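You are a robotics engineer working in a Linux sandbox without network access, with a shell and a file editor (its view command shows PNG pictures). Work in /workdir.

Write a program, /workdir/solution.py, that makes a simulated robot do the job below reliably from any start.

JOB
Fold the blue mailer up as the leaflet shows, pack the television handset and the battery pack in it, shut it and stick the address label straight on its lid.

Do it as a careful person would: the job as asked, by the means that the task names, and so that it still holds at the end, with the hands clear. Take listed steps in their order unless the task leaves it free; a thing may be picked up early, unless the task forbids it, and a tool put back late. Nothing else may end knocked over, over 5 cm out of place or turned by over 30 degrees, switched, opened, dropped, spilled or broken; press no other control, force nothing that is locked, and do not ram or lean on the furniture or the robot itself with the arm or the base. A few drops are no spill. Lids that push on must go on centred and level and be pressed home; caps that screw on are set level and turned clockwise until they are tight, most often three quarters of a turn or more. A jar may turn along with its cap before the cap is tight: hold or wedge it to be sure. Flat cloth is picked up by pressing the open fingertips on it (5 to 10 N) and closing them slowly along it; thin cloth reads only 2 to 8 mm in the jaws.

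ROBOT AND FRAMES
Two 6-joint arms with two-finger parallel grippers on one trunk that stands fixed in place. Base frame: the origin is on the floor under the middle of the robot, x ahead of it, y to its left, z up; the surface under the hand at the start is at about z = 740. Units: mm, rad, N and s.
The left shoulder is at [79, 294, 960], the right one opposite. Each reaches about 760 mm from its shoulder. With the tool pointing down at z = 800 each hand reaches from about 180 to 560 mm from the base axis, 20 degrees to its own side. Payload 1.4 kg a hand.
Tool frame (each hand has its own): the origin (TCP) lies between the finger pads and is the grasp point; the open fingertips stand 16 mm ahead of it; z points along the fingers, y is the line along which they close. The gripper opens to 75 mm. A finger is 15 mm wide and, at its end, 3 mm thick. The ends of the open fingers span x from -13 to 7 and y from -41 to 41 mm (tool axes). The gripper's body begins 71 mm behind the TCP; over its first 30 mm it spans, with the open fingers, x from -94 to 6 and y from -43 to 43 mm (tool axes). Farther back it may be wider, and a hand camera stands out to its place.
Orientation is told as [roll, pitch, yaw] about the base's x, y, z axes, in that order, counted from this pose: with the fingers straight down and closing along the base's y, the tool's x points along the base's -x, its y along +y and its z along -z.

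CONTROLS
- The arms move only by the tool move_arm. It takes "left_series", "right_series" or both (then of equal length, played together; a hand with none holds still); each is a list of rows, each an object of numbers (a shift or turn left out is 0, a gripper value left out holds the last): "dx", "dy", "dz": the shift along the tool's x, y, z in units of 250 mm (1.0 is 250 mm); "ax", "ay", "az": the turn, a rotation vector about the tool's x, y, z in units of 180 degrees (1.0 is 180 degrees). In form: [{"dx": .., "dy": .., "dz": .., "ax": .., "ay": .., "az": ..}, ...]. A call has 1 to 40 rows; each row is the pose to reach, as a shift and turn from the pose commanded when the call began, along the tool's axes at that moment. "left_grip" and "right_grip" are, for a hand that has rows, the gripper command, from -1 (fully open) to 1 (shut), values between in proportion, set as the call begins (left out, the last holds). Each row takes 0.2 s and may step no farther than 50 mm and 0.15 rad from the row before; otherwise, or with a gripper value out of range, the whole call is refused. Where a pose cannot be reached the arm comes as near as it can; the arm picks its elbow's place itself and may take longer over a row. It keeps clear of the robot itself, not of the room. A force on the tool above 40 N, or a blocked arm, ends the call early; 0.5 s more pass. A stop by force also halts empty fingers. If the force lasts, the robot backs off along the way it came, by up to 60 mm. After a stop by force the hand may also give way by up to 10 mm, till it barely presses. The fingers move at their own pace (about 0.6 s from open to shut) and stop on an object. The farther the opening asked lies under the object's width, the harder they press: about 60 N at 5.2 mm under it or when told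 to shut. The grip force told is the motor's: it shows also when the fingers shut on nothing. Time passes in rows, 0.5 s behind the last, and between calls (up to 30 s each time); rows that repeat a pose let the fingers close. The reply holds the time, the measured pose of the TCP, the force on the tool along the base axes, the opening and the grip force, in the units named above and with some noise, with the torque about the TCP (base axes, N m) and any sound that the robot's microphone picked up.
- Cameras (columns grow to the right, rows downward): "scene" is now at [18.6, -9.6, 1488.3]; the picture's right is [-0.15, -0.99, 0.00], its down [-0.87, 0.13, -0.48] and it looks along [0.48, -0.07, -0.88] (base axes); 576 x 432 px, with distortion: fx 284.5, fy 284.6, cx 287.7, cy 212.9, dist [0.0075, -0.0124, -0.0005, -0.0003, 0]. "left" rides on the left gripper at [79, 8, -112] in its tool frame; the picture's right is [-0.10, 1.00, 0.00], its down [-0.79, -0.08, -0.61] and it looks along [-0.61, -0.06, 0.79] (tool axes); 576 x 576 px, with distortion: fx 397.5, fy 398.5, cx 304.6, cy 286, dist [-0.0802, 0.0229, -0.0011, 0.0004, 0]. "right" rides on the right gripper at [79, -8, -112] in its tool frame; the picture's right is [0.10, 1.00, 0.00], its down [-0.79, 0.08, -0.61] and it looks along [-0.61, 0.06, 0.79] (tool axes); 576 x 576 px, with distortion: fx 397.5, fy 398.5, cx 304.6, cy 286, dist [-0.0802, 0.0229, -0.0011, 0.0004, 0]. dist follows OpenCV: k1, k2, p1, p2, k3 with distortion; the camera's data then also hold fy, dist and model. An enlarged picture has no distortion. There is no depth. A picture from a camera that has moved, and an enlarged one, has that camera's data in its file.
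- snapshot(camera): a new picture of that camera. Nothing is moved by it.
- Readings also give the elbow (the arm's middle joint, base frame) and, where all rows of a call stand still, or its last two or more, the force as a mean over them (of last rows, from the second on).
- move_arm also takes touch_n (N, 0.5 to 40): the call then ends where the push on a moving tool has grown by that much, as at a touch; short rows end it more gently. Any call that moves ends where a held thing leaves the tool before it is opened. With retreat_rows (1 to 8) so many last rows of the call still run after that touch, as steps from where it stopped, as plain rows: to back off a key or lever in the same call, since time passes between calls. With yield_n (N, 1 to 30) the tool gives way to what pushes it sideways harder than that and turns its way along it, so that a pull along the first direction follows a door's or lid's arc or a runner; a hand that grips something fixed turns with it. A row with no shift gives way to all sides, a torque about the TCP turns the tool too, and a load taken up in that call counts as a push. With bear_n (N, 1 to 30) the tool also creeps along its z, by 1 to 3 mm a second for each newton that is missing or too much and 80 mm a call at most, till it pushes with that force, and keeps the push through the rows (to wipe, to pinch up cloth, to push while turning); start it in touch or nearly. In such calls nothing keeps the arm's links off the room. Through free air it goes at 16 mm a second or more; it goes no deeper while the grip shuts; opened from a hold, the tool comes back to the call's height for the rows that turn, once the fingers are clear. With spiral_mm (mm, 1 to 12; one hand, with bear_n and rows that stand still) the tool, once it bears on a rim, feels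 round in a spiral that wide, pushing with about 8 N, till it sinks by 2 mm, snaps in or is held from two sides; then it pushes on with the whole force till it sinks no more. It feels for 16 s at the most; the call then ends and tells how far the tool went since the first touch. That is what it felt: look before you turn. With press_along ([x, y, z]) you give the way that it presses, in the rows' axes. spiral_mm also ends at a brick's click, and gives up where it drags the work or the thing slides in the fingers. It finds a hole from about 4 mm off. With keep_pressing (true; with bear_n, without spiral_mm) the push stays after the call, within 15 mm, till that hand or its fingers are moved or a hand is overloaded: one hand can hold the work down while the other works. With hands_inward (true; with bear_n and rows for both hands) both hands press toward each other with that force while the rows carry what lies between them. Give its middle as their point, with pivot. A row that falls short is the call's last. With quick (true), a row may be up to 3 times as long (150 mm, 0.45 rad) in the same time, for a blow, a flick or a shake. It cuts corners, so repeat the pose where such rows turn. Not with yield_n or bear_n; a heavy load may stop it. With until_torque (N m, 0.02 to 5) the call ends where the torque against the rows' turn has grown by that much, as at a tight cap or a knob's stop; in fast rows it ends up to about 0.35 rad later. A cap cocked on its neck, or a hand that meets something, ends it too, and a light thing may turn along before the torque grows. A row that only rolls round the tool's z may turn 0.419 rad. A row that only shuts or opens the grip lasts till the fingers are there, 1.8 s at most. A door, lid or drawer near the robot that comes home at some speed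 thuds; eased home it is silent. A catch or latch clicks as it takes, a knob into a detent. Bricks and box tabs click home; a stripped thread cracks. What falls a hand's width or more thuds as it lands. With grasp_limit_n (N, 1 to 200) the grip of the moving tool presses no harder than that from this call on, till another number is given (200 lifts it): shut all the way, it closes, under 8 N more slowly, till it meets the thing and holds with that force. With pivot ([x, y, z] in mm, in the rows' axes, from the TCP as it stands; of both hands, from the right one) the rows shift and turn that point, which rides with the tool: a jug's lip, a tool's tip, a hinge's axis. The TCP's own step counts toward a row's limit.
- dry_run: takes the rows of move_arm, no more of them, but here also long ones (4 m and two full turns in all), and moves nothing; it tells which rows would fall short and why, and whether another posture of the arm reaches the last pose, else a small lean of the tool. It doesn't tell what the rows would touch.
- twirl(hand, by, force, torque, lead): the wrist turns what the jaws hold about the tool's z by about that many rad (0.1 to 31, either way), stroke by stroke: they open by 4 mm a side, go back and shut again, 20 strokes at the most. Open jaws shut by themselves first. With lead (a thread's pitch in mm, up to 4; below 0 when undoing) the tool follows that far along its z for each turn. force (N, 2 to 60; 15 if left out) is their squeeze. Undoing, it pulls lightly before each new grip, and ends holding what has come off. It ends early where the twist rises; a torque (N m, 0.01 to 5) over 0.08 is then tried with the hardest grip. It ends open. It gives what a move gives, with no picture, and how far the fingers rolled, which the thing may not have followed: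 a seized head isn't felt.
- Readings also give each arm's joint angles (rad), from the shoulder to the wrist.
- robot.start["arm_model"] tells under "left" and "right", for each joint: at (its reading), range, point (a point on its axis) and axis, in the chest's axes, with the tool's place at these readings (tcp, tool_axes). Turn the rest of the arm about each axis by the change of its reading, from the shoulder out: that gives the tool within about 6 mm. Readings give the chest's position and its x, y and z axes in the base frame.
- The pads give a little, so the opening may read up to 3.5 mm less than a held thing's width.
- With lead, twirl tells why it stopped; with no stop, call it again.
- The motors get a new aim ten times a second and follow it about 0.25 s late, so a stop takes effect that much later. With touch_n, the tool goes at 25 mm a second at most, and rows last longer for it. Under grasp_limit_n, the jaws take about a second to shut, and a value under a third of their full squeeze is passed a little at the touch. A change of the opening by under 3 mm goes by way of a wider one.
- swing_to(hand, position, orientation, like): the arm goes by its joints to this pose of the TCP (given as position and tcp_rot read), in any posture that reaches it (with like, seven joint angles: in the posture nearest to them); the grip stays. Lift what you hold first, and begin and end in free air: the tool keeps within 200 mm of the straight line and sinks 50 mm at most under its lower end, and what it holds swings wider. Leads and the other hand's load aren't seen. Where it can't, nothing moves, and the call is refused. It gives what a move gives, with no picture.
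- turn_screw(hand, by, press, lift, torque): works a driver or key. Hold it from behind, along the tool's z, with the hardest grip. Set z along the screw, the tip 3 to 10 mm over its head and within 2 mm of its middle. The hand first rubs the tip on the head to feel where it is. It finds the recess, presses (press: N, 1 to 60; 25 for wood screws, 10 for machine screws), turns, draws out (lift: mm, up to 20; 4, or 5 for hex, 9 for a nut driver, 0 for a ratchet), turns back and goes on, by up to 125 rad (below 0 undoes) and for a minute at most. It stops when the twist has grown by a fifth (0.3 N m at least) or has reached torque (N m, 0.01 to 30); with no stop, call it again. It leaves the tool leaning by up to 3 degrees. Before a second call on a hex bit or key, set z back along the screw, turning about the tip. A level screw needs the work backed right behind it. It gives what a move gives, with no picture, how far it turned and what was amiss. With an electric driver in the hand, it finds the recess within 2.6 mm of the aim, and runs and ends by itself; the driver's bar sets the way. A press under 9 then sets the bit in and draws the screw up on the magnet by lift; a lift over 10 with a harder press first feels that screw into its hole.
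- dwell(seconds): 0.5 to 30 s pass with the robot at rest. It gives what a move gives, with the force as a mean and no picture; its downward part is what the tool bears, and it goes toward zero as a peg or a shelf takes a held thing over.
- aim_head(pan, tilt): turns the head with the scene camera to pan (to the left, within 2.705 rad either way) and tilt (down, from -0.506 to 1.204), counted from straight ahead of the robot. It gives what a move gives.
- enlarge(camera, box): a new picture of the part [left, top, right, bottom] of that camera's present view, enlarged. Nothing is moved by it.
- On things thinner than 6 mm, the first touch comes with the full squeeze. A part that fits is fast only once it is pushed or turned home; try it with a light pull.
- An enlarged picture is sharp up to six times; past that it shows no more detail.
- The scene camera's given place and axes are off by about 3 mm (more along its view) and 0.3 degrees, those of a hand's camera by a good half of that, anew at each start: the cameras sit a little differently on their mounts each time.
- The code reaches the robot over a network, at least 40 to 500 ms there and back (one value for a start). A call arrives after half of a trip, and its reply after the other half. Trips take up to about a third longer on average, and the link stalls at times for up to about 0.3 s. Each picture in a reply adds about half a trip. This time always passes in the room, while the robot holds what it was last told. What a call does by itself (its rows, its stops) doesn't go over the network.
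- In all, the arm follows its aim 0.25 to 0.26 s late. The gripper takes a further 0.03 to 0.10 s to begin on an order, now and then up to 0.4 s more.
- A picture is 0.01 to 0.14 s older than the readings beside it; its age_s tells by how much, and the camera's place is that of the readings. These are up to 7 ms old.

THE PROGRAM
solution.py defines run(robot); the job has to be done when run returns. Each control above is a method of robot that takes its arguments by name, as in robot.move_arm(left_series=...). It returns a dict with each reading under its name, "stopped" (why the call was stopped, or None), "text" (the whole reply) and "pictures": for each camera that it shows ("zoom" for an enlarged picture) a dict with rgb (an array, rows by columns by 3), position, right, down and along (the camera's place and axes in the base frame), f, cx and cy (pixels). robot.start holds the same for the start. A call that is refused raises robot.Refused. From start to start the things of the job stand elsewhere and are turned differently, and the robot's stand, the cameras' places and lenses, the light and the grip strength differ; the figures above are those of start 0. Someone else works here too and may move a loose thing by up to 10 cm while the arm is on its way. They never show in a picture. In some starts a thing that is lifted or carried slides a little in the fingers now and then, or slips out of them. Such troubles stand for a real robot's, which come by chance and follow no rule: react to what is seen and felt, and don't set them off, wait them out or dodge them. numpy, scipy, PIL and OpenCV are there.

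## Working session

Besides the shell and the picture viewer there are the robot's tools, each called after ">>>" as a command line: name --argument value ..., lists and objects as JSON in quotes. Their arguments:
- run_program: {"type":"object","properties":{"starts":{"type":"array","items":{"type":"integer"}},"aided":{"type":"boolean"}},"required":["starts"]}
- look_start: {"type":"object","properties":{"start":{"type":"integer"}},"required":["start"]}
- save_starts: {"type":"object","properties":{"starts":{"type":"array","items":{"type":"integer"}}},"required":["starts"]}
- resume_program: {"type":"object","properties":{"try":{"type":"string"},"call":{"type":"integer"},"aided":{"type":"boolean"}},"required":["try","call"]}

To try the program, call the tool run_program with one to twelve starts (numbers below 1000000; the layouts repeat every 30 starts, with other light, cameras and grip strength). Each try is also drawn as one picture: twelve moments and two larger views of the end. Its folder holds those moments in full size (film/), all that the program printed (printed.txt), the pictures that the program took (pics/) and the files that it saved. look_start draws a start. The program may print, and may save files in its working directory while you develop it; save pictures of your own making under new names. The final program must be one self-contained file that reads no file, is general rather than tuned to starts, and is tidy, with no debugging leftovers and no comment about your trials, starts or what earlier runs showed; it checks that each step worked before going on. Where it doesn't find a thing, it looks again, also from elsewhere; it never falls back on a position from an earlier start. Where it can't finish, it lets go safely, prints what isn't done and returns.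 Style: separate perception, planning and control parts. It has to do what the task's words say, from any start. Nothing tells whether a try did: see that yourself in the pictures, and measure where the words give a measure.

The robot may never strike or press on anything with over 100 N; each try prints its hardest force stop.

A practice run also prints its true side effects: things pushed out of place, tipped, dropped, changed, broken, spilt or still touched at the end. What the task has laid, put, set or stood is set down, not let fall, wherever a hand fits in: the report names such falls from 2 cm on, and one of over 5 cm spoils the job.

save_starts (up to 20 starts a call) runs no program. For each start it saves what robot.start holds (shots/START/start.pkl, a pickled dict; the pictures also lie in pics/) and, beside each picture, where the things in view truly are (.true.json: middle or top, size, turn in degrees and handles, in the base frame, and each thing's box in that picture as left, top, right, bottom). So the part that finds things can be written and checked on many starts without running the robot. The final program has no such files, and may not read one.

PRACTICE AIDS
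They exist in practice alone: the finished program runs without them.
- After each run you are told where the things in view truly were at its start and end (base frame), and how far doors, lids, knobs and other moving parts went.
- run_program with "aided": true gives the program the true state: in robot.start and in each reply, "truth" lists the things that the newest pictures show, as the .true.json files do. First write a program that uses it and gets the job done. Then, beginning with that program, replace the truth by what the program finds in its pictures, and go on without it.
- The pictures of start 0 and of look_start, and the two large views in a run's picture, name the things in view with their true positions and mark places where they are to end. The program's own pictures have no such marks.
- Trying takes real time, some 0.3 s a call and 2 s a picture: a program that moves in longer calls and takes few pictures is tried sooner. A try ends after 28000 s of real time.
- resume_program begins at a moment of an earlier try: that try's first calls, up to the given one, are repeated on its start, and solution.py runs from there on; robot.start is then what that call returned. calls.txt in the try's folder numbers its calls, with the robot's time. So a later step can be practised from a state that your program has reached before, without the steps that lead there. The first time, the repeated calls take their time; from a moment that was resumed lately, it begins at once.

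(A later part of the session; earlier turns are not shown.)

View /workdir/pics/s.png

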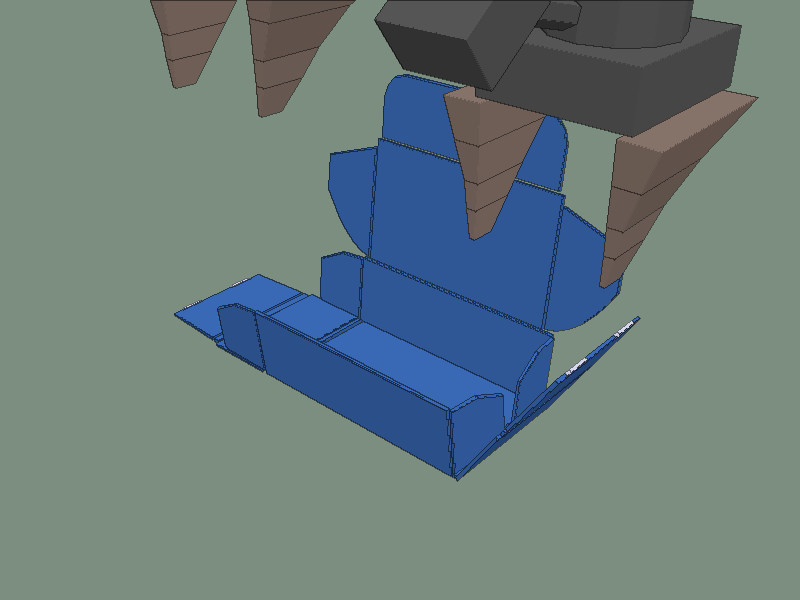

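```bash
cd /workdir; ls -la . src dev runs | head -120; cat src/a_geometry.py
```

```text
.:
total 48
drwxr-xr-x  8 agent agent  4096 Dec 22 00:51 .
drwxr-xr-x 22 root  root   4096 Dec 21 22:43 ..
drwxr-xr-x  2 agent agent  4096 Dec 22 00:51 dev
drwxr-xr-x  2 agent agent  4096 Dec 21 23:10 pics
drwxr-xr-x 22 agent agent  4096 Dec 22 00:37 runs
drwxr-xr-x 22 agent agent  4096 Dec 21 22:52 shots
-rw-r--r--  1 agent agent 13837 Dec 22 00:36 solution.py
drwxr-xr-x  2 agent agent  4096 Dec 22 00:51 src
drwxr-xr-x  3 agent agent  4096 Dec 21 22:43 start0

dev:
total 176
drwxr-xr-x 2 agent agent  4096 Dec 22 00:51 .
drwxr-xr-x 8 agent agent  4096 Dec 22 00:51 ..
-rw-r--r-- 1 agent agent   809 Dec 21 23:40 a1.py
-rw-r--r-- 1 agent agent  2805 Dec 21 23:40 a2.py
-rw-r--r-- 1 agent agent  1894 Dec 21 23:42 a3.py
-rw-r--r-- 1 agent agent  1314 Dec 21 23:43 a4.py
-rw-r--r-- 1 agent agent   943 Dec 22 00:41 a5.py
-rw-r--r-- 1 agent agent  1438 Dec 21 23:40 blank.py
-rw-r--r-- 1 agent agent 50650 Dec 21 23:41 cal.pkl
-rw-r--r-- 1 agent agent  5430 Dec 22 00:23 ctl.py
-rw-r--r-- 1 agent agent  1020 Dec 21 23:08 e1.py
-rw-r--r-- 1 agent agent  2855 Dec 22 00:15 e10.py
-rw-r--r-- 1 agent agent  2169 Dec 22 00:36 e11.py
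-rw-r--r-- 1 agent agent  1547 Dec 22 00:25 e12.py
-rw-r--r-- 1 agent agent   955 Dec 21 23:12 e2.py
-rw-r--r-- 1 agent agent  1035 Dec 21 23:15 e3.py
-rw-r--r-- 1 agent agent  1556 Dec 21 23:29 e4.py
-rw-r--r-- 1 agent agent  1568 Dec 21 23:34 e5.py
-rw-r--r-- 1 agent agent  1607 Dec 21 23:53 e6.py
-rw-r--r-- 1 agent agent  1521 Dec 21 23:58 e7.py
-rw-r--r-- 1 agent agent  1490 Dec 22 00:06 e8.py
-rw-r--r-- 1 agent agent  1457 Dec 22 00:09 e9.py
-rw-r--r-- 1 agent agent  1440 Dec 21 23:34 kin.py
-rw-r--r-- 1 agent agent  4798 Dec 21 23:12 lib.py
-rw-r--r-- 1 agent agent   817 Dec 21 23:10 sheet.py
-rw-r--r-- 1 agent agent 14162 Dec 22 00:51 sim.py
-rw-r--r-- 1 agent agent   929 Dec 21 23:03 util.py

runs:
total 88
drwxr-xr-x 22 agent agent 4096 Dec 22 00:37 .
drwxr-xr-x  8 agent agent 4096 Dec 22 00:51 ..
drwxr-xr-x  4 agent agent 4096 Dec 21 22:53 002_start0
drwxr-xr-x  4 agent agent 4096 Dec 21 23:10 003_start0
drwxr-xr-x  4 agent agent 4096 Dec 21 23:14 004_start7
drwxr-xr-x  4 agent agent 4096 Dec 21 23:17 005_start7
drwxr-xr-x  4 agent agent 4096 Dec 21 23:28 006_start2
drwxr-xr-x  4 agent agent 4096 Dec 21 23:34 007_start2
drwxr-xr-x  4 agent agent 4096 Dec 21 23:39 008_start2
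drwxr-xr-x  4 agent agent 4096 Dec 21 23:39 008_start7
drwxr-xr-x  4 agent agent 4096 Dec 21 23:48 009_start7
drwxr-xr-x  4 agent agent 4096 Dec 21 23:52 010_start7
drwxr-xr-x  4 agent agent 4096 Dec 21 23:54 011_start7
drwxr-xr-x  4 agent agent 4096 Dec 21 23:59 012_start7
drwxr-xr-x  4 agent agent 4096 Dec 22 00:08 013_start7
drwxr-xr-x  4 agent agent 4096 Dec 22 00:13 014_start7
drwxr-xr-x  4 agent agent 4096 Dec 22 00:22 015_start7
drwxr-xr-x  4 agent agent 4096 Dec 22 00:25 016_start7
drwxr-xr-x  4 agent agent 4096 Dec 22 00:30 017_start7
drwxr-xr-x  4 agent agent 4096 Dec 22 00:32 018_start7
drwxr-xr-x  4 agent agent 4096 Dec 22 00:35 019_start7
drwxr-xr-x  4 agent agent 4096 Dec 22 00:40 020_start7

src:
total 16
drwxr-xr-x 2 agent agent 4096 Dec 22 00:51 .
drwxr-xr-x 8 agent agent 4096 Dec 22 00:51 ..
-rw-r--r-- 1 agent agent 7145 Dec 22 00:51 a_geometry.py
"""Fold the blue mailer, pack the handset and the battery pack, shut it and label it.

Lengths are in mm, forces in N and angles in degrees unless a name says otherwise.
The mailer's frame has u along its long side (to the right when the lid points away
from the robot), v toward the lid and w up from the table.
"""
from collections import namedtuple
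from dataclasses import dataclass, field, replace

import cv2
import numpy as np
from scipy import ndimage, sparse
from scipy.optimize import least_squares
from scipy.sparse.csgraph import dijkstra
from scipy.spatial.transform import Rotation


class Setback(Exception):
    """A step did not work; it may be tried again."""


# ======================================================================================
# Geometry: frames, the mailer's panels and the arms
# ======================================================================================

TABLE = 740.0
CARD = 2.2
LEFT, RIGHT = -1, 1
SIDES = (RIGHT, LEFT)
HAND_NAME = {LEFT: "left", RIGHT: "right"}
U, V, UP = np.eye(3)
TOOL_DOWN = np.diag([-1.0, 1.0, -1.0])


def vec(*values):
    return np.array(values, float)


def unit(v):
    return v / np.linalg.norm(v, axis=-1, keepdims=True)


def rotation(rotvec):
    """Rotation matrix of a rotation vector in rad."""
    angle = np.sqrt(np.dot(rotvec, rotvec))
    if angle < 1e-12:
        return np.eye(3)
    x, y, z = np.asarray(rotvec) / angle
    cross = np.array([[0, -z, y], [z, 0, -x], [-y, x, 0]])
    return np.eye(3) + np.sin(angle) * cross + (1 - np.cos(angle)) * cross @ cross


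def rotvec(matrix):
    return Rotation.from_matrix(matrix).as_rotvec()


def turn(axis, degrees):
    return rotation(np.radians(degrees) * axis)


def cos(degrees):
    return np.cos(np.radians(degrees))


def sin(degrees):
    return np.sin(np.radians(degrees))


def wrap(degrees, period=360.0):
    return (degrees + period / 2) % period - period / 2


@dataclass
class Place:
    """Where a thing lies on the table."""
    x: float
    y: float
    yaw: float

    @property
    def axes(self):
        return turn(UP, self.yaw)

    @property
    def origin(self):
        return vec(self.x, self.y, TABLE)

    def world(self, points):
        return np.asarray(points, float) @ self.axes.T + self.origin

    def local(self, points):
        return (points - self.origin) @ self.axes

    def distance(self, other):
        return np.hypot(self.x - other.x, self.y - other.y)


Panel = namedtuple("Panel", "parent hinge axis outline")


def _panels():
    """The blank's panels, parents first, with their outlines as it lies flat."""
    panels = {}

    def add(name, parent, hinge, axis, outline):
        flat = np.array([(u, v, CARD / 2) for u, v in outline], float)
        if np.cross(flat, np.roll(flat, -1, 0))[:, 2].sum() < 0:
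            flat = flat[::-1]
        panels[name] = Panel(parent, vec(*hinge, CARD / 2), axis, flat)

    def across(half):
        return half + [(-u, v) for u, v in half[::-1]]

    def along(side, half):
        return [(side * u, v) for u, v in half + [(u, -v) for u, v in half[::-1]]]

    add("base", None, (0, 0), U, across([(98.3, -54), (98.3, 54)]))
    add("front", "base", (0, -54), -U, across([(95, -54), (95, -114.5), (10.3, -114.5)]))
    add("back", "base", (0, 54), U, across([(95, 54), (95, 115.2)]))
    add("lid", "back", (0, 115.2), U, across([(87, 115.2), (87, 220)]))
    corner = [(62 + 20 * cos(a), 253.3 + 20 * sin(a)) for a in (0, 30, 60, 90)]
    add("flap", "lid", (0, 220), U, across([(82, 220)] + corner))
    ear = [(95, 56.8), (141.5, 56.8), (144.2, 59.5), (144.2, 97), (119.5, 110.5), (95, 112.3)]
    wing = [(87, 117.3), (97, 119.5), (107, 124.5), (117, 133), (126, 143.5), (133, 153.5),
            (138.5, 163), (138.5, 194), (87, 211.5)]
    for s in SIDES:
        add(("front ear", s), "front", (95 * s, 0), -s * V, [(s * u, -v) for u, v in ear])
        add(("back ear", s), "back", (95 * s, 0), -s * V, [(s * u, v) for u, v in ear])
        add(("wing", s), "lid", (87 * s, 0), -s * V, [(s * u, v) for u, v in wing])
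        add(("outer", s), "base", (98.3 * s, 0), -s * V, along(s, [(98.3, 55), (159.3, 55)]))
        add(("top", s), ("outer", s), (159.3 * s, 0), -s * V, along(s, [(159.3, 52), (166, 51.6)]))
        add(("inner", s), ("top", s), (166 * s, 0), -s * V, along(s, [(166, 51.6), (224.5, 48.3)]))
    return panels


PANELS = _panels()


def panel_frames(angles):
    """For each panel the rotation and shift that take its flat points to the folded ones."""
    frames = {"base": (np.eye(3), np.zeros(3))}
    for name, panel in PANELS.items():
        if panel.parent is not None:
            axes, shift = frames[panel.parent]
            fold = turn(panel.axis, angles.get(name, 0.0))
            frames[name] = axes @ fold, shift + axes @ (panel.hinge - fold @ panel.hinge)
    return frames


def folded(angles, name, point):
    """Where a point (u, v, w) of the flat blank, on the given panel, is after folding."""
    axes, shift = panel_frames(angles)[name]
    return axes @ np.asarray(point, float) + shift


class Arm:
    """Kinematics of one arm's six moving joints (rad), from the robot's own model."""
    MOVING = [0, 1, 3, 4, 5, 6]

    def __init__(self, model, chest):
        self.home = np.array(model["at"])[self.MOVING]
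        self.low, self.high = np.array(model["range"])[self.MOVING].T
        self.points = np.array(model["point"])[self.MOVING] + chest
        self.axes = unit(np.array(model["axis"])[self.MOVING])
        self.tcp = np.array(model["tcp"]) + chest
        self.tool = Rotation.from_matrix(np.array(model["tool_axes"]).T).as_matrix()

    def chain(self, q):
        """The TCP, the tool's axes, and a point on each joint's axis with that axis."""
        total, shift, points, axes = np.eye(3), np.zeros(3), [], []
        for point, axis, angle in zip(self.points, self.axes, q - self.home):
            points.append(total @ point + shift)
            axes.append(total @ axis)
            step = rotation(axis * angle)
            shift = shift + total @ (point - step @ point)
            total = total @ step
        return total @ self.tcp + shift, total @ self.tool, np.array(points), np.array(axes)

    def pose(self, q):
        return self.chain(q)[:2]

    def jacobian(self, q, at):
        tcp, tool, points, axes = self.chain(q)
        return np.vstack([np.cross(axes, tcp + tool @ at - points).T, axes.T])

    def solve(self, tcp, tool, q):
        """The joint angles near q that reach a pose, and what is left of the error."""
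        weights = vec(1, 1, 1, 200, 200, 200)
        for _ in range(40):
            now, now_tool, points, axes = self.chain(q)
            error = np.r_[tcp - now, rotvec(tool @ now_tool.T)] * weights
            if np.abs(error).max() < 0.03:
                break
            jacobian = np.vstack([np.cross(axes, now - points).T, axes.T]) * weights[:, None]
            step = np.linalg.solve(jacobian.T @ jacobian + 25 * np.eye(6), jacobian.T @ error)
            q = np.clip(q + step * min(1, 0.5 / np.abs(step).max()), self.low, self.high)
        return q, np.abs(error).max()
```

```bash
cd /workdir; cat dev/sim.py; cat dev/ctl.py; cat dev/blank.py
```

```text
"""My own rough physics model (from measurements) with the robot's call interface."""
import mujoco, pickle, copy, time
from scipy.spatial import ConvexHull
def nm(k): return k if isinstance(k,str) else k[0].replace(' ','_')+('R' if k[1]>0 else 'L')
TRUTHNAME={'front':'front wall','back':'back wall','lid':'lid','flap':'tuck flap'}
for s_,w_ in((1,'right'),(-1,'left')):
    for k_,t_ in(('front ear','front ear'),('back ear','back ear'),('wing','lid wing'),('outer','outer wall'),('top','wall top'),('inner','inner wall')): TRUTHNAME[k_,s_]=w_+' '+t_
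def S(a,k=1e-3): return ' '.join(f'{x*k:.6g}' for x in np.ravel(a))
def QU(R): return S(np.roll(Rotation.from_matrix(R).as_quat(),1),1)
def finger_pieces(s):
    L=[(16,-6,8,3),(0,-19.5,8,6),(-15,-32,8,8),(-36,-50,9,15),(-58,-90,10,22)]
    return [np.array([(x,s*y,z) for z,a,b,t in L[i:i+2] for x in(a,b) for y in(0,t)],float) for i in range(4)]
def cyl(c0,c1,r,n=12):
    c0,c1=np.array(c0,float),np.array(c1,float); z=unit(c1-c0); x=unit(np.cross(z,[.3,.5,.81])); y=np.cross(z,x)
    return np.array([c+r*(x*cos(a)+y*sin(a)) for c in(c0,c1) for a in np.arange(n)*360/n])
def box(lo,hi): return np.array([(x,y,z) for x in(lo[0],hi[0]) for y in(lo[1],hi[1]) for z in(lo[2],hi[2])],float)
def hand_pieces(side):
    return {'body':box((-94,-43,-90),(6,43,-60)),'motor':cyl((-44,0,-88),(-44,0,-170),35),'stick':cyl((0,0,-105),(85,-8*side,-125),7,6),
            'cam':(box((-21,-21,-25),(21,21,2))@turn(V,-37.6).T+(79,-8*side,-112))}
class Refused(Exception): pass
class Sim:
    Refused=Refused
    def __init__(s,place,items=(),feeder=None,mu=(1.0,0.5,0.4),seed=0,kk=1.0,neg=25):
        st=pickle.load(open('/workdir/shots/7/start.pkl','rb')); s.model=st['arm_model']; s.shapes=[]; meshes=[]
        def geom(name,body,P,col,cls,mass=None):
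            meshes.append(f'<mesh name="{name}" vertex="{S(P)}" inertia="convex"/>'); s.shapes.append((name,body,P,col))
            return f'<geom name="{name}" type="mesh" mesh="{name}" class="{cls}" '+(f'mass="{mass}"' if mass else '')+'/>'
        s.arms={h:Arm(s.model[h],vec(0,0,960)) for h in('left','right')}; X=''; act=''; excl=''
        for side in SIDES:
            h=HAND_NAME[side]; A=s.arms[h]; close=''
            for j in range(6):
                X+=f'<body name="{h}{j}" gravcomp="1"><joint name="{h}{j}" pos="{S(A.points[j])}" axis="{S(A.axes[j],1)}" ref="{A.home[j]}" range="{A.low[j]} {A.high[j]}" armature="{.032 if j<3 else .002}" damping="{5 if j<3 else 1.2}" frictionloss="{[.35,1.05,.95,.07,.07,.07][j]}" solimpfriction=".99 .999 .001" solreffriction=".004 1"/>'
                X+=f'<inertial pos="{S((A.points[j]+A.points[min(j+1,5)])/2)}" mass="{[.3,1.4,1,.45,.4,.3][j]}" diaginertia=".001 .001 .001"/>'; close+='</body>'
                act+=f'<position joint="{h}{j}" kp="{80 if j<3 else 10}"/>'
                if j in(1,2): X+=geom(f'{h}_link{j}',f'{h}{j}',cyl(A.points[j],A.points[j+1],34),(225,225,225),h)
                if j==3:
                    X+=geom(f'{h}_wrist',f'{h}{j}',cyl(A.points[3]-A.axes[3]*35,A.points[3]+A.axes[3]*35,34),(70,70,70),h)
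                    X+=geom(f'{h}_wrist2',f'{h}{j}',cyl(A.tcp+A.tool@(-44,0,-166)+A.axes[4]*-35,A.tcp+A.tool@(-44,0,-166)+A.axes[4]*55,33),(70,70,70),h)
            X+=f'<body name="{h}tool" pos="{S(A.tcp)}" quat="{QU(A.tool)}" gravcomp="1">'
            for n,P in hand_pieces(side).items(): X+=geom(f'{h}_{n}',h+'tool',P,(90,90,90),h,.08)
            for f in(1,-1):
                X+=f'<body name="{h}f{f}" gravcomp="1"><joint name="{h}f{f}" type="slide" axis="0 {f} 0" range="-.002 .0375" armature=".3" damping="60"/>'
                for i,P in enumerate(finger_pieces(f)): X+=geom(f'{h}_f{"+" if f>0 else "-"}{i}',f'{h}f{f}',P,(140,120,110),h,.01)
                X+='</body>'; act+=f'<position joint="{h}f{f}" kp="23000" forcerange="-60 60"/>'
            X+='</body>'+close
        def slab(out,panel,name):
            P=out.copy()
            lines=[PANELS[k] for k in PANELS if PANELS[k].parent==name]+([panel] if panel.parent else [])
            for L in lines:
                n=np.cross(L.axis,UP); d=(P-L.hinge)@n; sg=np.sign(d.mean())
                P+=np.where(np.abs(d)<.5,sg*1.15,0)[:,None]*n
            return np.vstack([P+UP*1.1,P-UP*1.1])
        def body(k):
            p=PANELS[k]; n=nm(k); o=''
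            area=abs(np.cross(p.outline,np.roll(p.outline,-1,0))[:,2].sum())/2; m=area*.5e-6
            if p.parent is None:
                o+=f'<body name="base" pos="{S(place.origin)}" quat="{QU(place.axes)}"><freejoint name="box"/>'
                parts=[((-89.5,-52.9),(89.5,52.9))]+[((min(a*93,a*97.2),-52.9),(max(a*93,a*97.2),52.9)) for a in(1,-1)]
                for i,(lo,hi) in enumerate(parts): o+=geom(f'base{i}','base',box((*lo,0),(*hi,2.2)),(60,110,190),'card',m if i==0 else 1e-4)
            else:
                d=(p.outline-p.hinge)@np.cross(p.axis,UP); on=p.outline[np.abs(d)<.5]@p.axis; K=kk*.25*(on.max()-on.min())/108
                o+=f'<body name="{n}"><joint name="{n}" pos="{S(p.hinge)}" axis="{S(p.axis,1)}" range="{np.radians(-neg)} {np.radians(140)}" stiffness="{K}" damping="{K*.03}" frictionloss="{K*.017}" armature="2e-5" solreflimit=".004 1" solimplimit=".97 .99 .001"/>'
                o+=geom(n,n,slab(p.outline,p,k),(60,110,190),'card',m)
                if k[0]=='inner':
                    for a in(1,-1): o+=geom(f'{n}tab{a}',n,np.array([(k[1]*u,a*v,w) for u,v in((224,17),(227.3,19.5),(227.3,36.5),(224,39)) for w in(0,2.2)]),(220,220,240),'card',1e-5)
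            return o+''.join(body(c) for c in PANELS if PANELS[c].parent==k)+'</body>'
        X+=body('base'); s.items=items
        for name,size,pl,mass,col in items:
            n=name.split()[0]; X+=f'<body name="{n}" pos="{S(pl.origin+UP*size[2]/2)}" quat="{QU(pl.axes)}"><freejoint/>'+geom(n,n,box(-np.array(size)/2,np.array(size)/2),col,'item',mass)+'</body>'
        X+=geom('plate','world',box((-100,-450,878),(152,450,894)),(50,50,55),'plate')
        if feeder: X+=geom('feeder','world',feeder.world(box((-60,-60,0),(60,60,75))),(40,40,50),'item')
        s.shapes.append(('table','world',box((150,-550,730),(800,550,740)),(130,150,135)))
        xml=f'''<mujoco><compiler angle="radian" autolimits="true"/><option timestep=".002" integrator="implicitfast" cone="elliptic" impratio="10"><flag multiccd="enable"/></option>
<default><geom solref=".004 1" solimp=".97 .995 .001" condim="3"/>
<default class="left"><geom contype="1" conaffinity="14" friction="{mu[0]}" priority="2"/></default><default class="right"><geom contype="2" conaffinity="13" friction="{mu[0]}" priority="2"/></default>
<default class="card"><geom contype="4" conaffinity="7" friction="{mu[2]}"/></default><default class="item"><geom contype="4" conaffinity="7" friction=".6" priority="1"/></default><default class="plate"><geom contype="8" conaffinity="0"/></default></default>
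<asset>{''.join(meshes)}</asset><worldbody><geom name="table" type="plane" pos="0 0 .74" size="2 2 1" contype="4" conaffinity="7" friction="{mu[1]}" priority="1"/>{X}</worldbody>
<equality>{''.join(f'<joint joint1="{h}f1" joint2="{h}f-1" solref=".004 1" solimp=".99 .999 .001"/>' for h in s.arms)}</equality>
<contact>{''.join(f'<exclude body1="{nm(("outer",a))}" body2="{nm(("inner",a))}"/>' for a in SIDES)}</contact><actuator>{act}</actuator></mujoco>'''
        s.m=mujoco.MjModel.from_xml_string(xml); s.d=mujoco.MjData(s.m); m=s.m
        s.jq={h:np.array([m.joint(f'{h}{j}').qposadr[0] for j in range(6)]) for h in s.arms}; s.ja={'right':np.arange(6),'left':np.arange(8,14)}
        s.keys=[k for k in PANELS if k!='base']; s.hq=np.array([m.joint(nm(k)).qposadr[0] for k in s.keys])
        s.qc={h:A.home.copy() for h,A in s.arms.items()}; s.cmd={h:A.pose(A.home) for h,A in s.arms.items()}; s.g={h:.0375 for h in s.arms}; s.gc=dict(s.g)
        for h in s.arms:
            for f in(1,-1): s.d.qpos[m.joint(f'{h}f{f}').qposadr[0]]=.0375
        s.frames=[]; s.seen={}; s.n=0; s.rec=False; s.verbose=True; s.run(0.1,None); s.start=dict(s.reply(),arm_model=s.model)
    def save(s): return copy.deepcopy((s.d.qpos.copy(),s.d.qvel.copy(),s.m.qpos_spring.copy(),s.qc,s.cmd,s.g,s.gc,s.m.actuator_forcerange.copy()))
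    def load(s,x):
        q,v,r,s.qc,s.cmd,s.g,s.gc,fr=copy.deepcopy(x); s.d.qpos[:]=q; s.d.qvel[:]=v; s.m.qpos_spring[s.hq]=r[s.hq]; s.m.actuator_forcerange[:]=fr; mujoco.mj_forward(s.m,s.d)
    def set_angles(s,A):
        for k,a in A.items(): i=s.hq[s.keys.index(k)]; s.d.qpos[i]=s.m.qpos_spring[i]=np.radians(a)
    def run(s,T,path):
        m,d=s.m,s.d; f=np.zeros(6)
        for i in range(int(round(T/.02))):
            for h in s.arms:
                if path and h in path:
                    Q=path[h]; t=np.clip((i*.02-.15)/.2,0,len(Q)-1); k=min(int(t),len(Q)-2); s.qc[h]=Q[k]+(Q[k+1]-Q[k])*(t-k)
                d.ctrl[s.ja[h]]=s.qc[h]; s.gc[h]+=np.clip(s.g[h]-s.gc[h],-.0013,.0013); d.ctrl[s.ja[h][-1]+1:s.ja[h][-1]+3]=s.gc[h]
            mujoco.mj_step(m,d,10)
            q=d.qpos[s.hq]; r=m.qpos_spring[s.hq]; y=np.radians(12)
            r=np.maximum(r,.55*(q-y)); r=np.where(.68*(q-y)>r,r+(.68*(q-y)-r)*.02/8,r); m.qpos_spring[s.hq]=r
            if i%3==0:
                for c in range(d.ncon):
                    a,b=m.geom(d.contact.geom1[c]).name,m.geom(d.contact.geom2[c]).name
                    if b.startswith(('left','right')) and not a.startswith(('left','right')): a,b=b,a
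                    if a.startswith(('left','right')):
                        mujoco.mj_contactForce(m,d,c,f); s.seen[a,b]=max(s.seen.get((a,b),0),np.linalg.norm(f[:3]))
            if s.rec and i%10==0: s.frames.append((d.time,s.n,d.qpos.copy()))
    def place(s):
        b=s.d.body('base'); R=b.xmat.reshape(3,3); return Place(*(b.xpos[:2]*1000),np.degrees(np.arctan2(R[1,0],R[0,0]))),np.degrees(np.arccos(min(1,R[2,2])))
    def angles(s): return dict(zip(s.keys,np.degrees(s.d.qpos[s.hq])))
    def reply(s):
        pl,tilt=s.place(); r={'t':round(s.d.time,1),'stopped':None,'text':'','pictures':{},'chest position':[0,0,960.]}
        r['truth']=[{'name':'blue mailer','centre':[pl.x,pl.y,741],'yaw':pl.yaw,'tilt':round(tilt)}]+[{'name':'blue mailer '+TRUTHNAME[k],'now':a} for k,a in s.angles().items()]
        for name,*_ in s.items:
            b=s.d.body(name.split()[0]); R=b.xmat.reshape(3,3); r['truth'].append({'name':name,'centre':(b.xpos*1000).round(1).tolist(),'yaw':np.degrees(np.arctan2(R[1,0],R[0,0])),'tilt':round(np.degrees(np.arccos(min(1,R[2,2]))))})
        for h,A in s.arms.items():
            q=s.d.qpos[s.jq[h]]; p,R=A.pose(q); w=-np.linalg.solve(A.jacobian(q,np.zeros(3)).T,(s.qc[h]-q)*np.r_[[8e4]*3,[1e4]*3])
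            r.update({h+'_position':p,h+'_tcp_rot':Rotation.from_matrix(R@TOOL_DOWN).as_euler('xyz'),h+'_joint angles':np.insert(q,2,0),h+'_wrist_force':w[:3],h+'_torque':w[3:]/1000,
                      h+'_finger_gap':sum(s.d.joint(f'{h}f{f}').qpos[0] for f in(1,-1))*1000,h+'_grasp_force':abs(s.d.actuator_force[s.ja[h][-1]+1])})
        return r
    def move_arm(s,left_series=None,right_series=None,left_grip=None,right_grip=None,grasp_limit_n=None,**k):
        path={}; s.n+=1
        for h,rows,g in(('left',left_series,left_grip),('right',right_series,right_grip)):
            if not rows: continue
            p0,R0=s.cmd[h]; Q=[s.qc[h]]; prev=(p0,R0); assert len(rows)<=40
            for r in rows:
                p=p0+R0@vec(*(r.get(a,0) for a in('dx','dy','dz')))*250; R=R0@rotation(vec(*(r.get(a,0) for a in('ax','ay','az')))*np.pi)
                assert np.linalg.norm(p-prev[0])<=50 and np.linalg.norm(rotvec(R@prev[1].T))<=.15; prev=(p,R)
                q,e=s.arms[h].solve(p,R,Q[-1]); Q.append(q)
                if e>1: print('SIM falls short',h,p.round(),round(e,1))
            s.cmd[h]=prev; path[h]=Q; n=len(rows)
            if g is not None: s.g[h]=(1-g)/2*.0375-(.0026 if g==1 else 0)
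            if grasp_limit_n: a=s.ja[h][-1]+1; s.m.actuator_forcerange[a:a+2]=(-min(60,grasp_limit_n),60)
        s.run(n*.2+.7,path); return s.reply()
    def dwell(s,seconds): s.n+=1; s.run(seconds,None); return s.reply()
    def snapshot(s,camera): return {'truth':s.reply()['truth'],'pictures':{},'text':'','stopped':None}
    def contacts(s):
        o={}
        for (a,b),f in s.seen.items():
            if f>.3 and not(a[:5]==b[:5]): o.setdefault(a.replace('left_','L.').replace('right_','R.'),[]).append(f'{b}:{f:.0f}')
        s.seen={}; return ' '.join(f'{a}>{",".join(v)}' for a,v in sorted(o.items()))
    def draw(s,eye,at,size=(400,300),f=520,qpos=None):
        d=s.d
        if qpos is not None: d=mujoco.MjData(s.m); d.qpos[:]=qpos; mujoco.mj_kinematics(s.m,d)
        eye=np.array(eye,float); z=unit(at-eye); x=unit(np.cross(z,UP)); C=np.array([x,np.cross(z,x),z]); Wd,H=size
        im=np.full((H,Wd,3),245,np.uint8); Z=np.zeros((H,Wd)); ID=np.zeros((H,Wd),np.int32); gx,gy=np.meshgrid((np.arange(Wd)-Wd/2)/f,(np.arange(H)-H/2)/f); fid=0
        for name,body,P,col in s.shapes:
            if name=='plate' or 'link1' in name: continue
            b=d.body(body); Pw=P@b.xmat.reshape(3,3).T+b.xpos*1000; Pc=(Pw-eye)@C.T
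            if Pc[:,2].min()<20 and name!='table': continue
            hull=ConvexHull(Pc); eqs=np.unique(hull.equations.round(4),axis=0)
            for e in eqs:
                if e[3]<=0: continue
                on=Pc[np.abs(Pc@e[:3]+e[3])<.15]
                if len(on)<3: continue
                mask=np.zeros((H,Wd),np.uint8)
                if name=='table':
                    if abs((e[:3]@C)[2])<.9: continue
                    mask[:]=1
                else: cv2.fillConvexPoly(mask,cv2.convexHull((on[:,:2]/on[:,2:]*f+(Wd/2,H/2)).round().astype(np.int32)),1)
                yy,xx=np.nonzero(mask); inv=np.clip(-(gx[yy,xx]*e[0]+gy[yy,xx]*e[1]+e[2])/e[3],0 if name=='table' else 1/on[:,2].max(),1 if name=='table' else 1/on[:,2].min()); k=inv>Z[yy,xx]; yy,xx=yy[k],xx[k]
                Z[yy,xx]=inv[k]; im[yy,xx]=np.array(col)*(.65+.35*((e[:3]@C)@unit(vec(-.3,-.4,.85)))); fid+=1; ID[yy,xx]=fid if name[:4] not in('left','righ') else hash(name)%9999+1000
        im[(ID!=np.roll(ID,1,0))|(ID!=np.roll(ID,1,1))]//=2
        return im
STIFFNESS=np.array([80,80,80,10,10,10.])*1000
FRICTION=np.array([350,1050,950,70,70,70.])
TIP=np.array([1.,0,16])
class Way:
    "a pose of the point `at` of the tool, with the force it is to exert there"
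    def __init__(s,p,R,F=(0,0,0),at=TIP,T=(0,0,0),n=1): s.n=n; s.p=np.array(p,float); s.R=R; s.F=np.array(F,float); s.at=np.array(at,float); s.T=np.array(T,float)
    @property
    def tcp(s): return s.p-s.R@s.at
    def but(s,dp=(0,0,0),F=None,R=None): return Way(s.p+dp,s.R if R is None else R,s.F if F is None else F,s.at,s.T if F is None else (0,0,0))
    def toward(s,o,t):
        p=s.tcp+s.R@o.at
        return Way(p+(o.p-p)*t,s.R@rv(logR(s.R.T@o.R)*t),s.F+(o.F-s.F)*t,o.at,s.T+(o.T-s.T)*t)
class Unreachable(Exception): pass
class Hand:
    def __init__(s,name,start):
        s.name=name; s.arm=Arm(start['arm_model'][name]); s.offset=np.zeros(6); s.drift=np.zeros(6)
        s.read(start); s.resync()
    def read(s,r):
        n=s.name; s.seen=(np.array(r[n+'_position'],float),rpy2R(r[n+'_tcp_rot']))
        s.q=s.arm.ik(*s.seen,np.array(r[n+'_joint angles'])[s.arm.k])[0]
        s.force=np.array(r[n+'_wrist_force'],float); s.torque=np.array(r[n+'_torque'],float); s.gap=r[n+'_finger_gap']
    def pose(s): return s.arm.fk(s.q+s.offset)
    def point(s,at=TIP): p,R=s.pose(); return p+R@np.array(at,float)
    def resync(s):
        s.aim=s.seen; s.goal=s.q.copy(); p,R=s.pose(); s.way=Way(p+R@TIP,R)
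    def rows(s,ways):
        q=s.goal; drift=s.drift; out=[]
        for w in ways:
            q1,err=s.arm.ik(w.tcp,w.R,q+s.offset); q1=q1-s.offset
            drift=np.clip(drift+(q1-q)/0.004,-1,1); q=q1
            qc=q+(s.arm.jac(q+s.offset,w.at).T@np.r_[w.F,w.T]+FRICTION*drift)/STIFFNESS
            over=np.maximum(s.arm.lim[:,0]+0.02-qc,qc-s.arm.lim[:,1]+0.02)
            if err>1 or over.max()>0: print('LIMIT',s.name,w.p,round(err,1),np.degrees(qc))
            qc=np.clip(qc,s.arm.lim[:,0]+0.02,s.arm.lim[:,1]-0.02)
            out.append((s.arm.fk(qc),q,drift,w))
        return out
def apart(a,b): return np.linalg.norm(a[0]-b[0]),np.linalg.norm(logR(a[1].T@b[1]))
class Body:
    def __init__(s,robot,start=None):
        s.robot=robot; s.last=start or robot.start; s.left=Hand('left',s.last); s.right=Hand('right',s.last); s.hands={'left':s.left,'right':s.right}; s.n=0; s.t0=time.time()
    def call(s,name,**k):
        r=getattr(s.robot,name)(**k); s.n+=1
        if 'left_position' in r:
            s.last=r
            for h in s.hands.values(): h.read(r)
            for line in r['text'].split('\n'):
                if not line.startswith(('t:','left_','right_','chest','head','left joints','right joints','stops so far')): print('   >',line[:300])
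        return r
    def swing(s,h,w):
        h=s.hands[h]; q=h.arm.ik(w.tcp,w.R,h.q+h.offset)[0]-h.offset; p,R=h.arm.fk(q)
        r=s.call('swing_to',hand=h.name,position=p.tolist(),orientation=R2rpy(R).tolist())
        h.aim=(p,R); h.goal=h.q.copy(); h.way=w; h.drift=np.zeros(6); return r
    def go(s,left=None,right=None,step=30,turn=0.11,hold=1,grip=None,**k):
        grip=grip or {}
        legs={n:([w] if isinstance(w,Way) else list(w)) for n,w in(('left',left),('right',right)) if w is not None}
        for n in grip: legs.setdefault(n,[s.hands[n].way])
        m=max(map(len,legs.values()))
        legs={n:[s.hands[n].way]+w+[w[-1]]*(m-len(w)) for n,w in legs.items()}
        ways={n:[] for n in legs}
        for i in range(m):
            c=1
            for w in legs.values():
                a,b=w[i],w[i+1]; d,t=apart((a.tcp,a.R),(b.tcp,b.R))
                c=max(c,b.n if b is not a else 1,d/step,t/turn,np.linalg.norm(a.F-b.F)/5)
            c=int(np.ceil(c))
            for n,w in legs.items(): ways[n]+=[w[i].toward(w[i+1],j/c) for j in range(1,c+1)]
        plan={n:s.hands[n].rows(w) for n,w in ways.items()}
        rows={n:[] for n in plan}; prev={n:s.hands[n].aim for n in plan}
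        for i in range(len(next(iter(plan.values())))):
            c=int(np.ceil(max(max(d/48,t/0.145,1) for d,t in(apart(prev[n],plan[n][i][0]) for n in plan))))
            for n in plan:
                (p0,R0),(p1,R1)=prev[n],plan[n][i][0]; a=logR(R0.T@R1)
                rows[n]+=[((p0+(p1-p0)*j/c,R0@rv(a*j/c)),)+plan[n][i][1:] for j in range(1,c+1)]; prev[n]=(p1,R1)
        for n in rows: rows[n]+=rows[n][-1:]*hold
        for a in range(0,len(next(iter(rows.values()))),40):
            kw=dict(k,**{n+'_grip':float(g) for n,g in grip.items()})
            for n in rows:
                p0,R0=s.hands[n].aim
                kw[n+'_series']=[dict(zip(('dx','dy','dz','ax','ay','az'),np.r_[R0.T@(p-p0)/250,logR(R0.T@R)/np.pi].tolist())) for (p,R),*_ in rows[n][a:a+40]]
            r=s.call('move_arm',**kw); lost=False
            for n in rows:
                h=s.hands[n]; h.aim,h.goal,h.drift,h.way=rows[n][a:a+40][-1]
                if r['stopped']: h.resync(); lost=True
            if lost: break
        return r
    def show(s,tag,hs=('left','right'),M=None):
        o=f'[{s.n}] t={s.last["t"]:.0f} {tag}'
        for n in hs:
            h=s.hands[n]; p=h.point(h.way.at); Q=np.eye(3) if M is None else M.R.T
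            o+=f' | {n[0]} {p if M is None else Q@(p-M.c)} e{Q@(p-h.way.p)} r{np.degrees(Q@logR(h.pose()[1]@h.way.R.T))} F{Q@h.force} g{h.gap:.0f}'
        print(o)
def W(M,q,R,F=(0,0,0),at=TIP,T=(0,0,0),n=1): return Way(M.p(*q),M.R@R,M.R@np.array(F,float),at,M.R@np.array(T,float),n)
def _half():
    notch=[(10.3*np.sin(a),-114.5+10.3*np.cos(a)) for a in np.radians([0,30,60,90])]
    ear=[(95,112.3),(119.5,110.5),(144.2,97),(144.2,59.5),(141.5,56.8),(95,56.8)]
    side=[(98.3,55),(159.3,55),(159.3,52),(224.5,48.3),(224.5,39),(227.3,36.5),(227.3,19.5),(224.5,17)]
    wing=[(87,117.3),(97,119.5),(107,124.5),(117,133),(126,143.5),(133,153.5),(138.5,163),(138.5,194),(87,211.5)]
    flap=[(87,220),(82,220)]+[(62+20*np.cos(a),253.3+20*np.sin(a)) for a in np.radians([0,22.5,45,67.5,90])]
    m=lambda L:[(u,-v) for u,v in L]
    return notch+[(95,-114.5)]+m(ear)+m(side)+side[::-1]+ear[::-1]+[(95,115.2),(87,115.2)]+wing+flap
HALF=_half(); OUTLINE=np.array(HALF+[(-u,v) for u,v in HALF[::-1]][:-1])
def edge_samples(poly,step=6,minlen=9):
    P=[];N=[]
    for a,b in zip(poly,np.roll(poly,-1,0)):
        L=np.linalg.norm(b-a)
        if L<minlen: continue
        n=max(1,int(L/step)); t=(b-a)/L
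        for k in range(n):
            p=a+(b-a)*(k+.5)/n; nn=np.array([t[1],-t[0]])
            if cv2.pointPolygonTest(poly.astype(np.float32),tuple(map(float,p+5*nn)),False)<0: P.append(p);N.append(nn)
    return np.array(P),np.array(N)
def blueness(rgb):
    f=cv2.GaussianBlur(rgb.astype(np.float32),(0,0),0.8); return (f[...,2]-f[...,0])/(f.sum(2)+20)
def moved(c,x,about):
    Q=rv(x[3:]); d=dict(c); d['position']=about+x[:3]+Q@(c['position']-about)
    for k in('right','down','along'): d[k]=Q@c[k]
    return d
```

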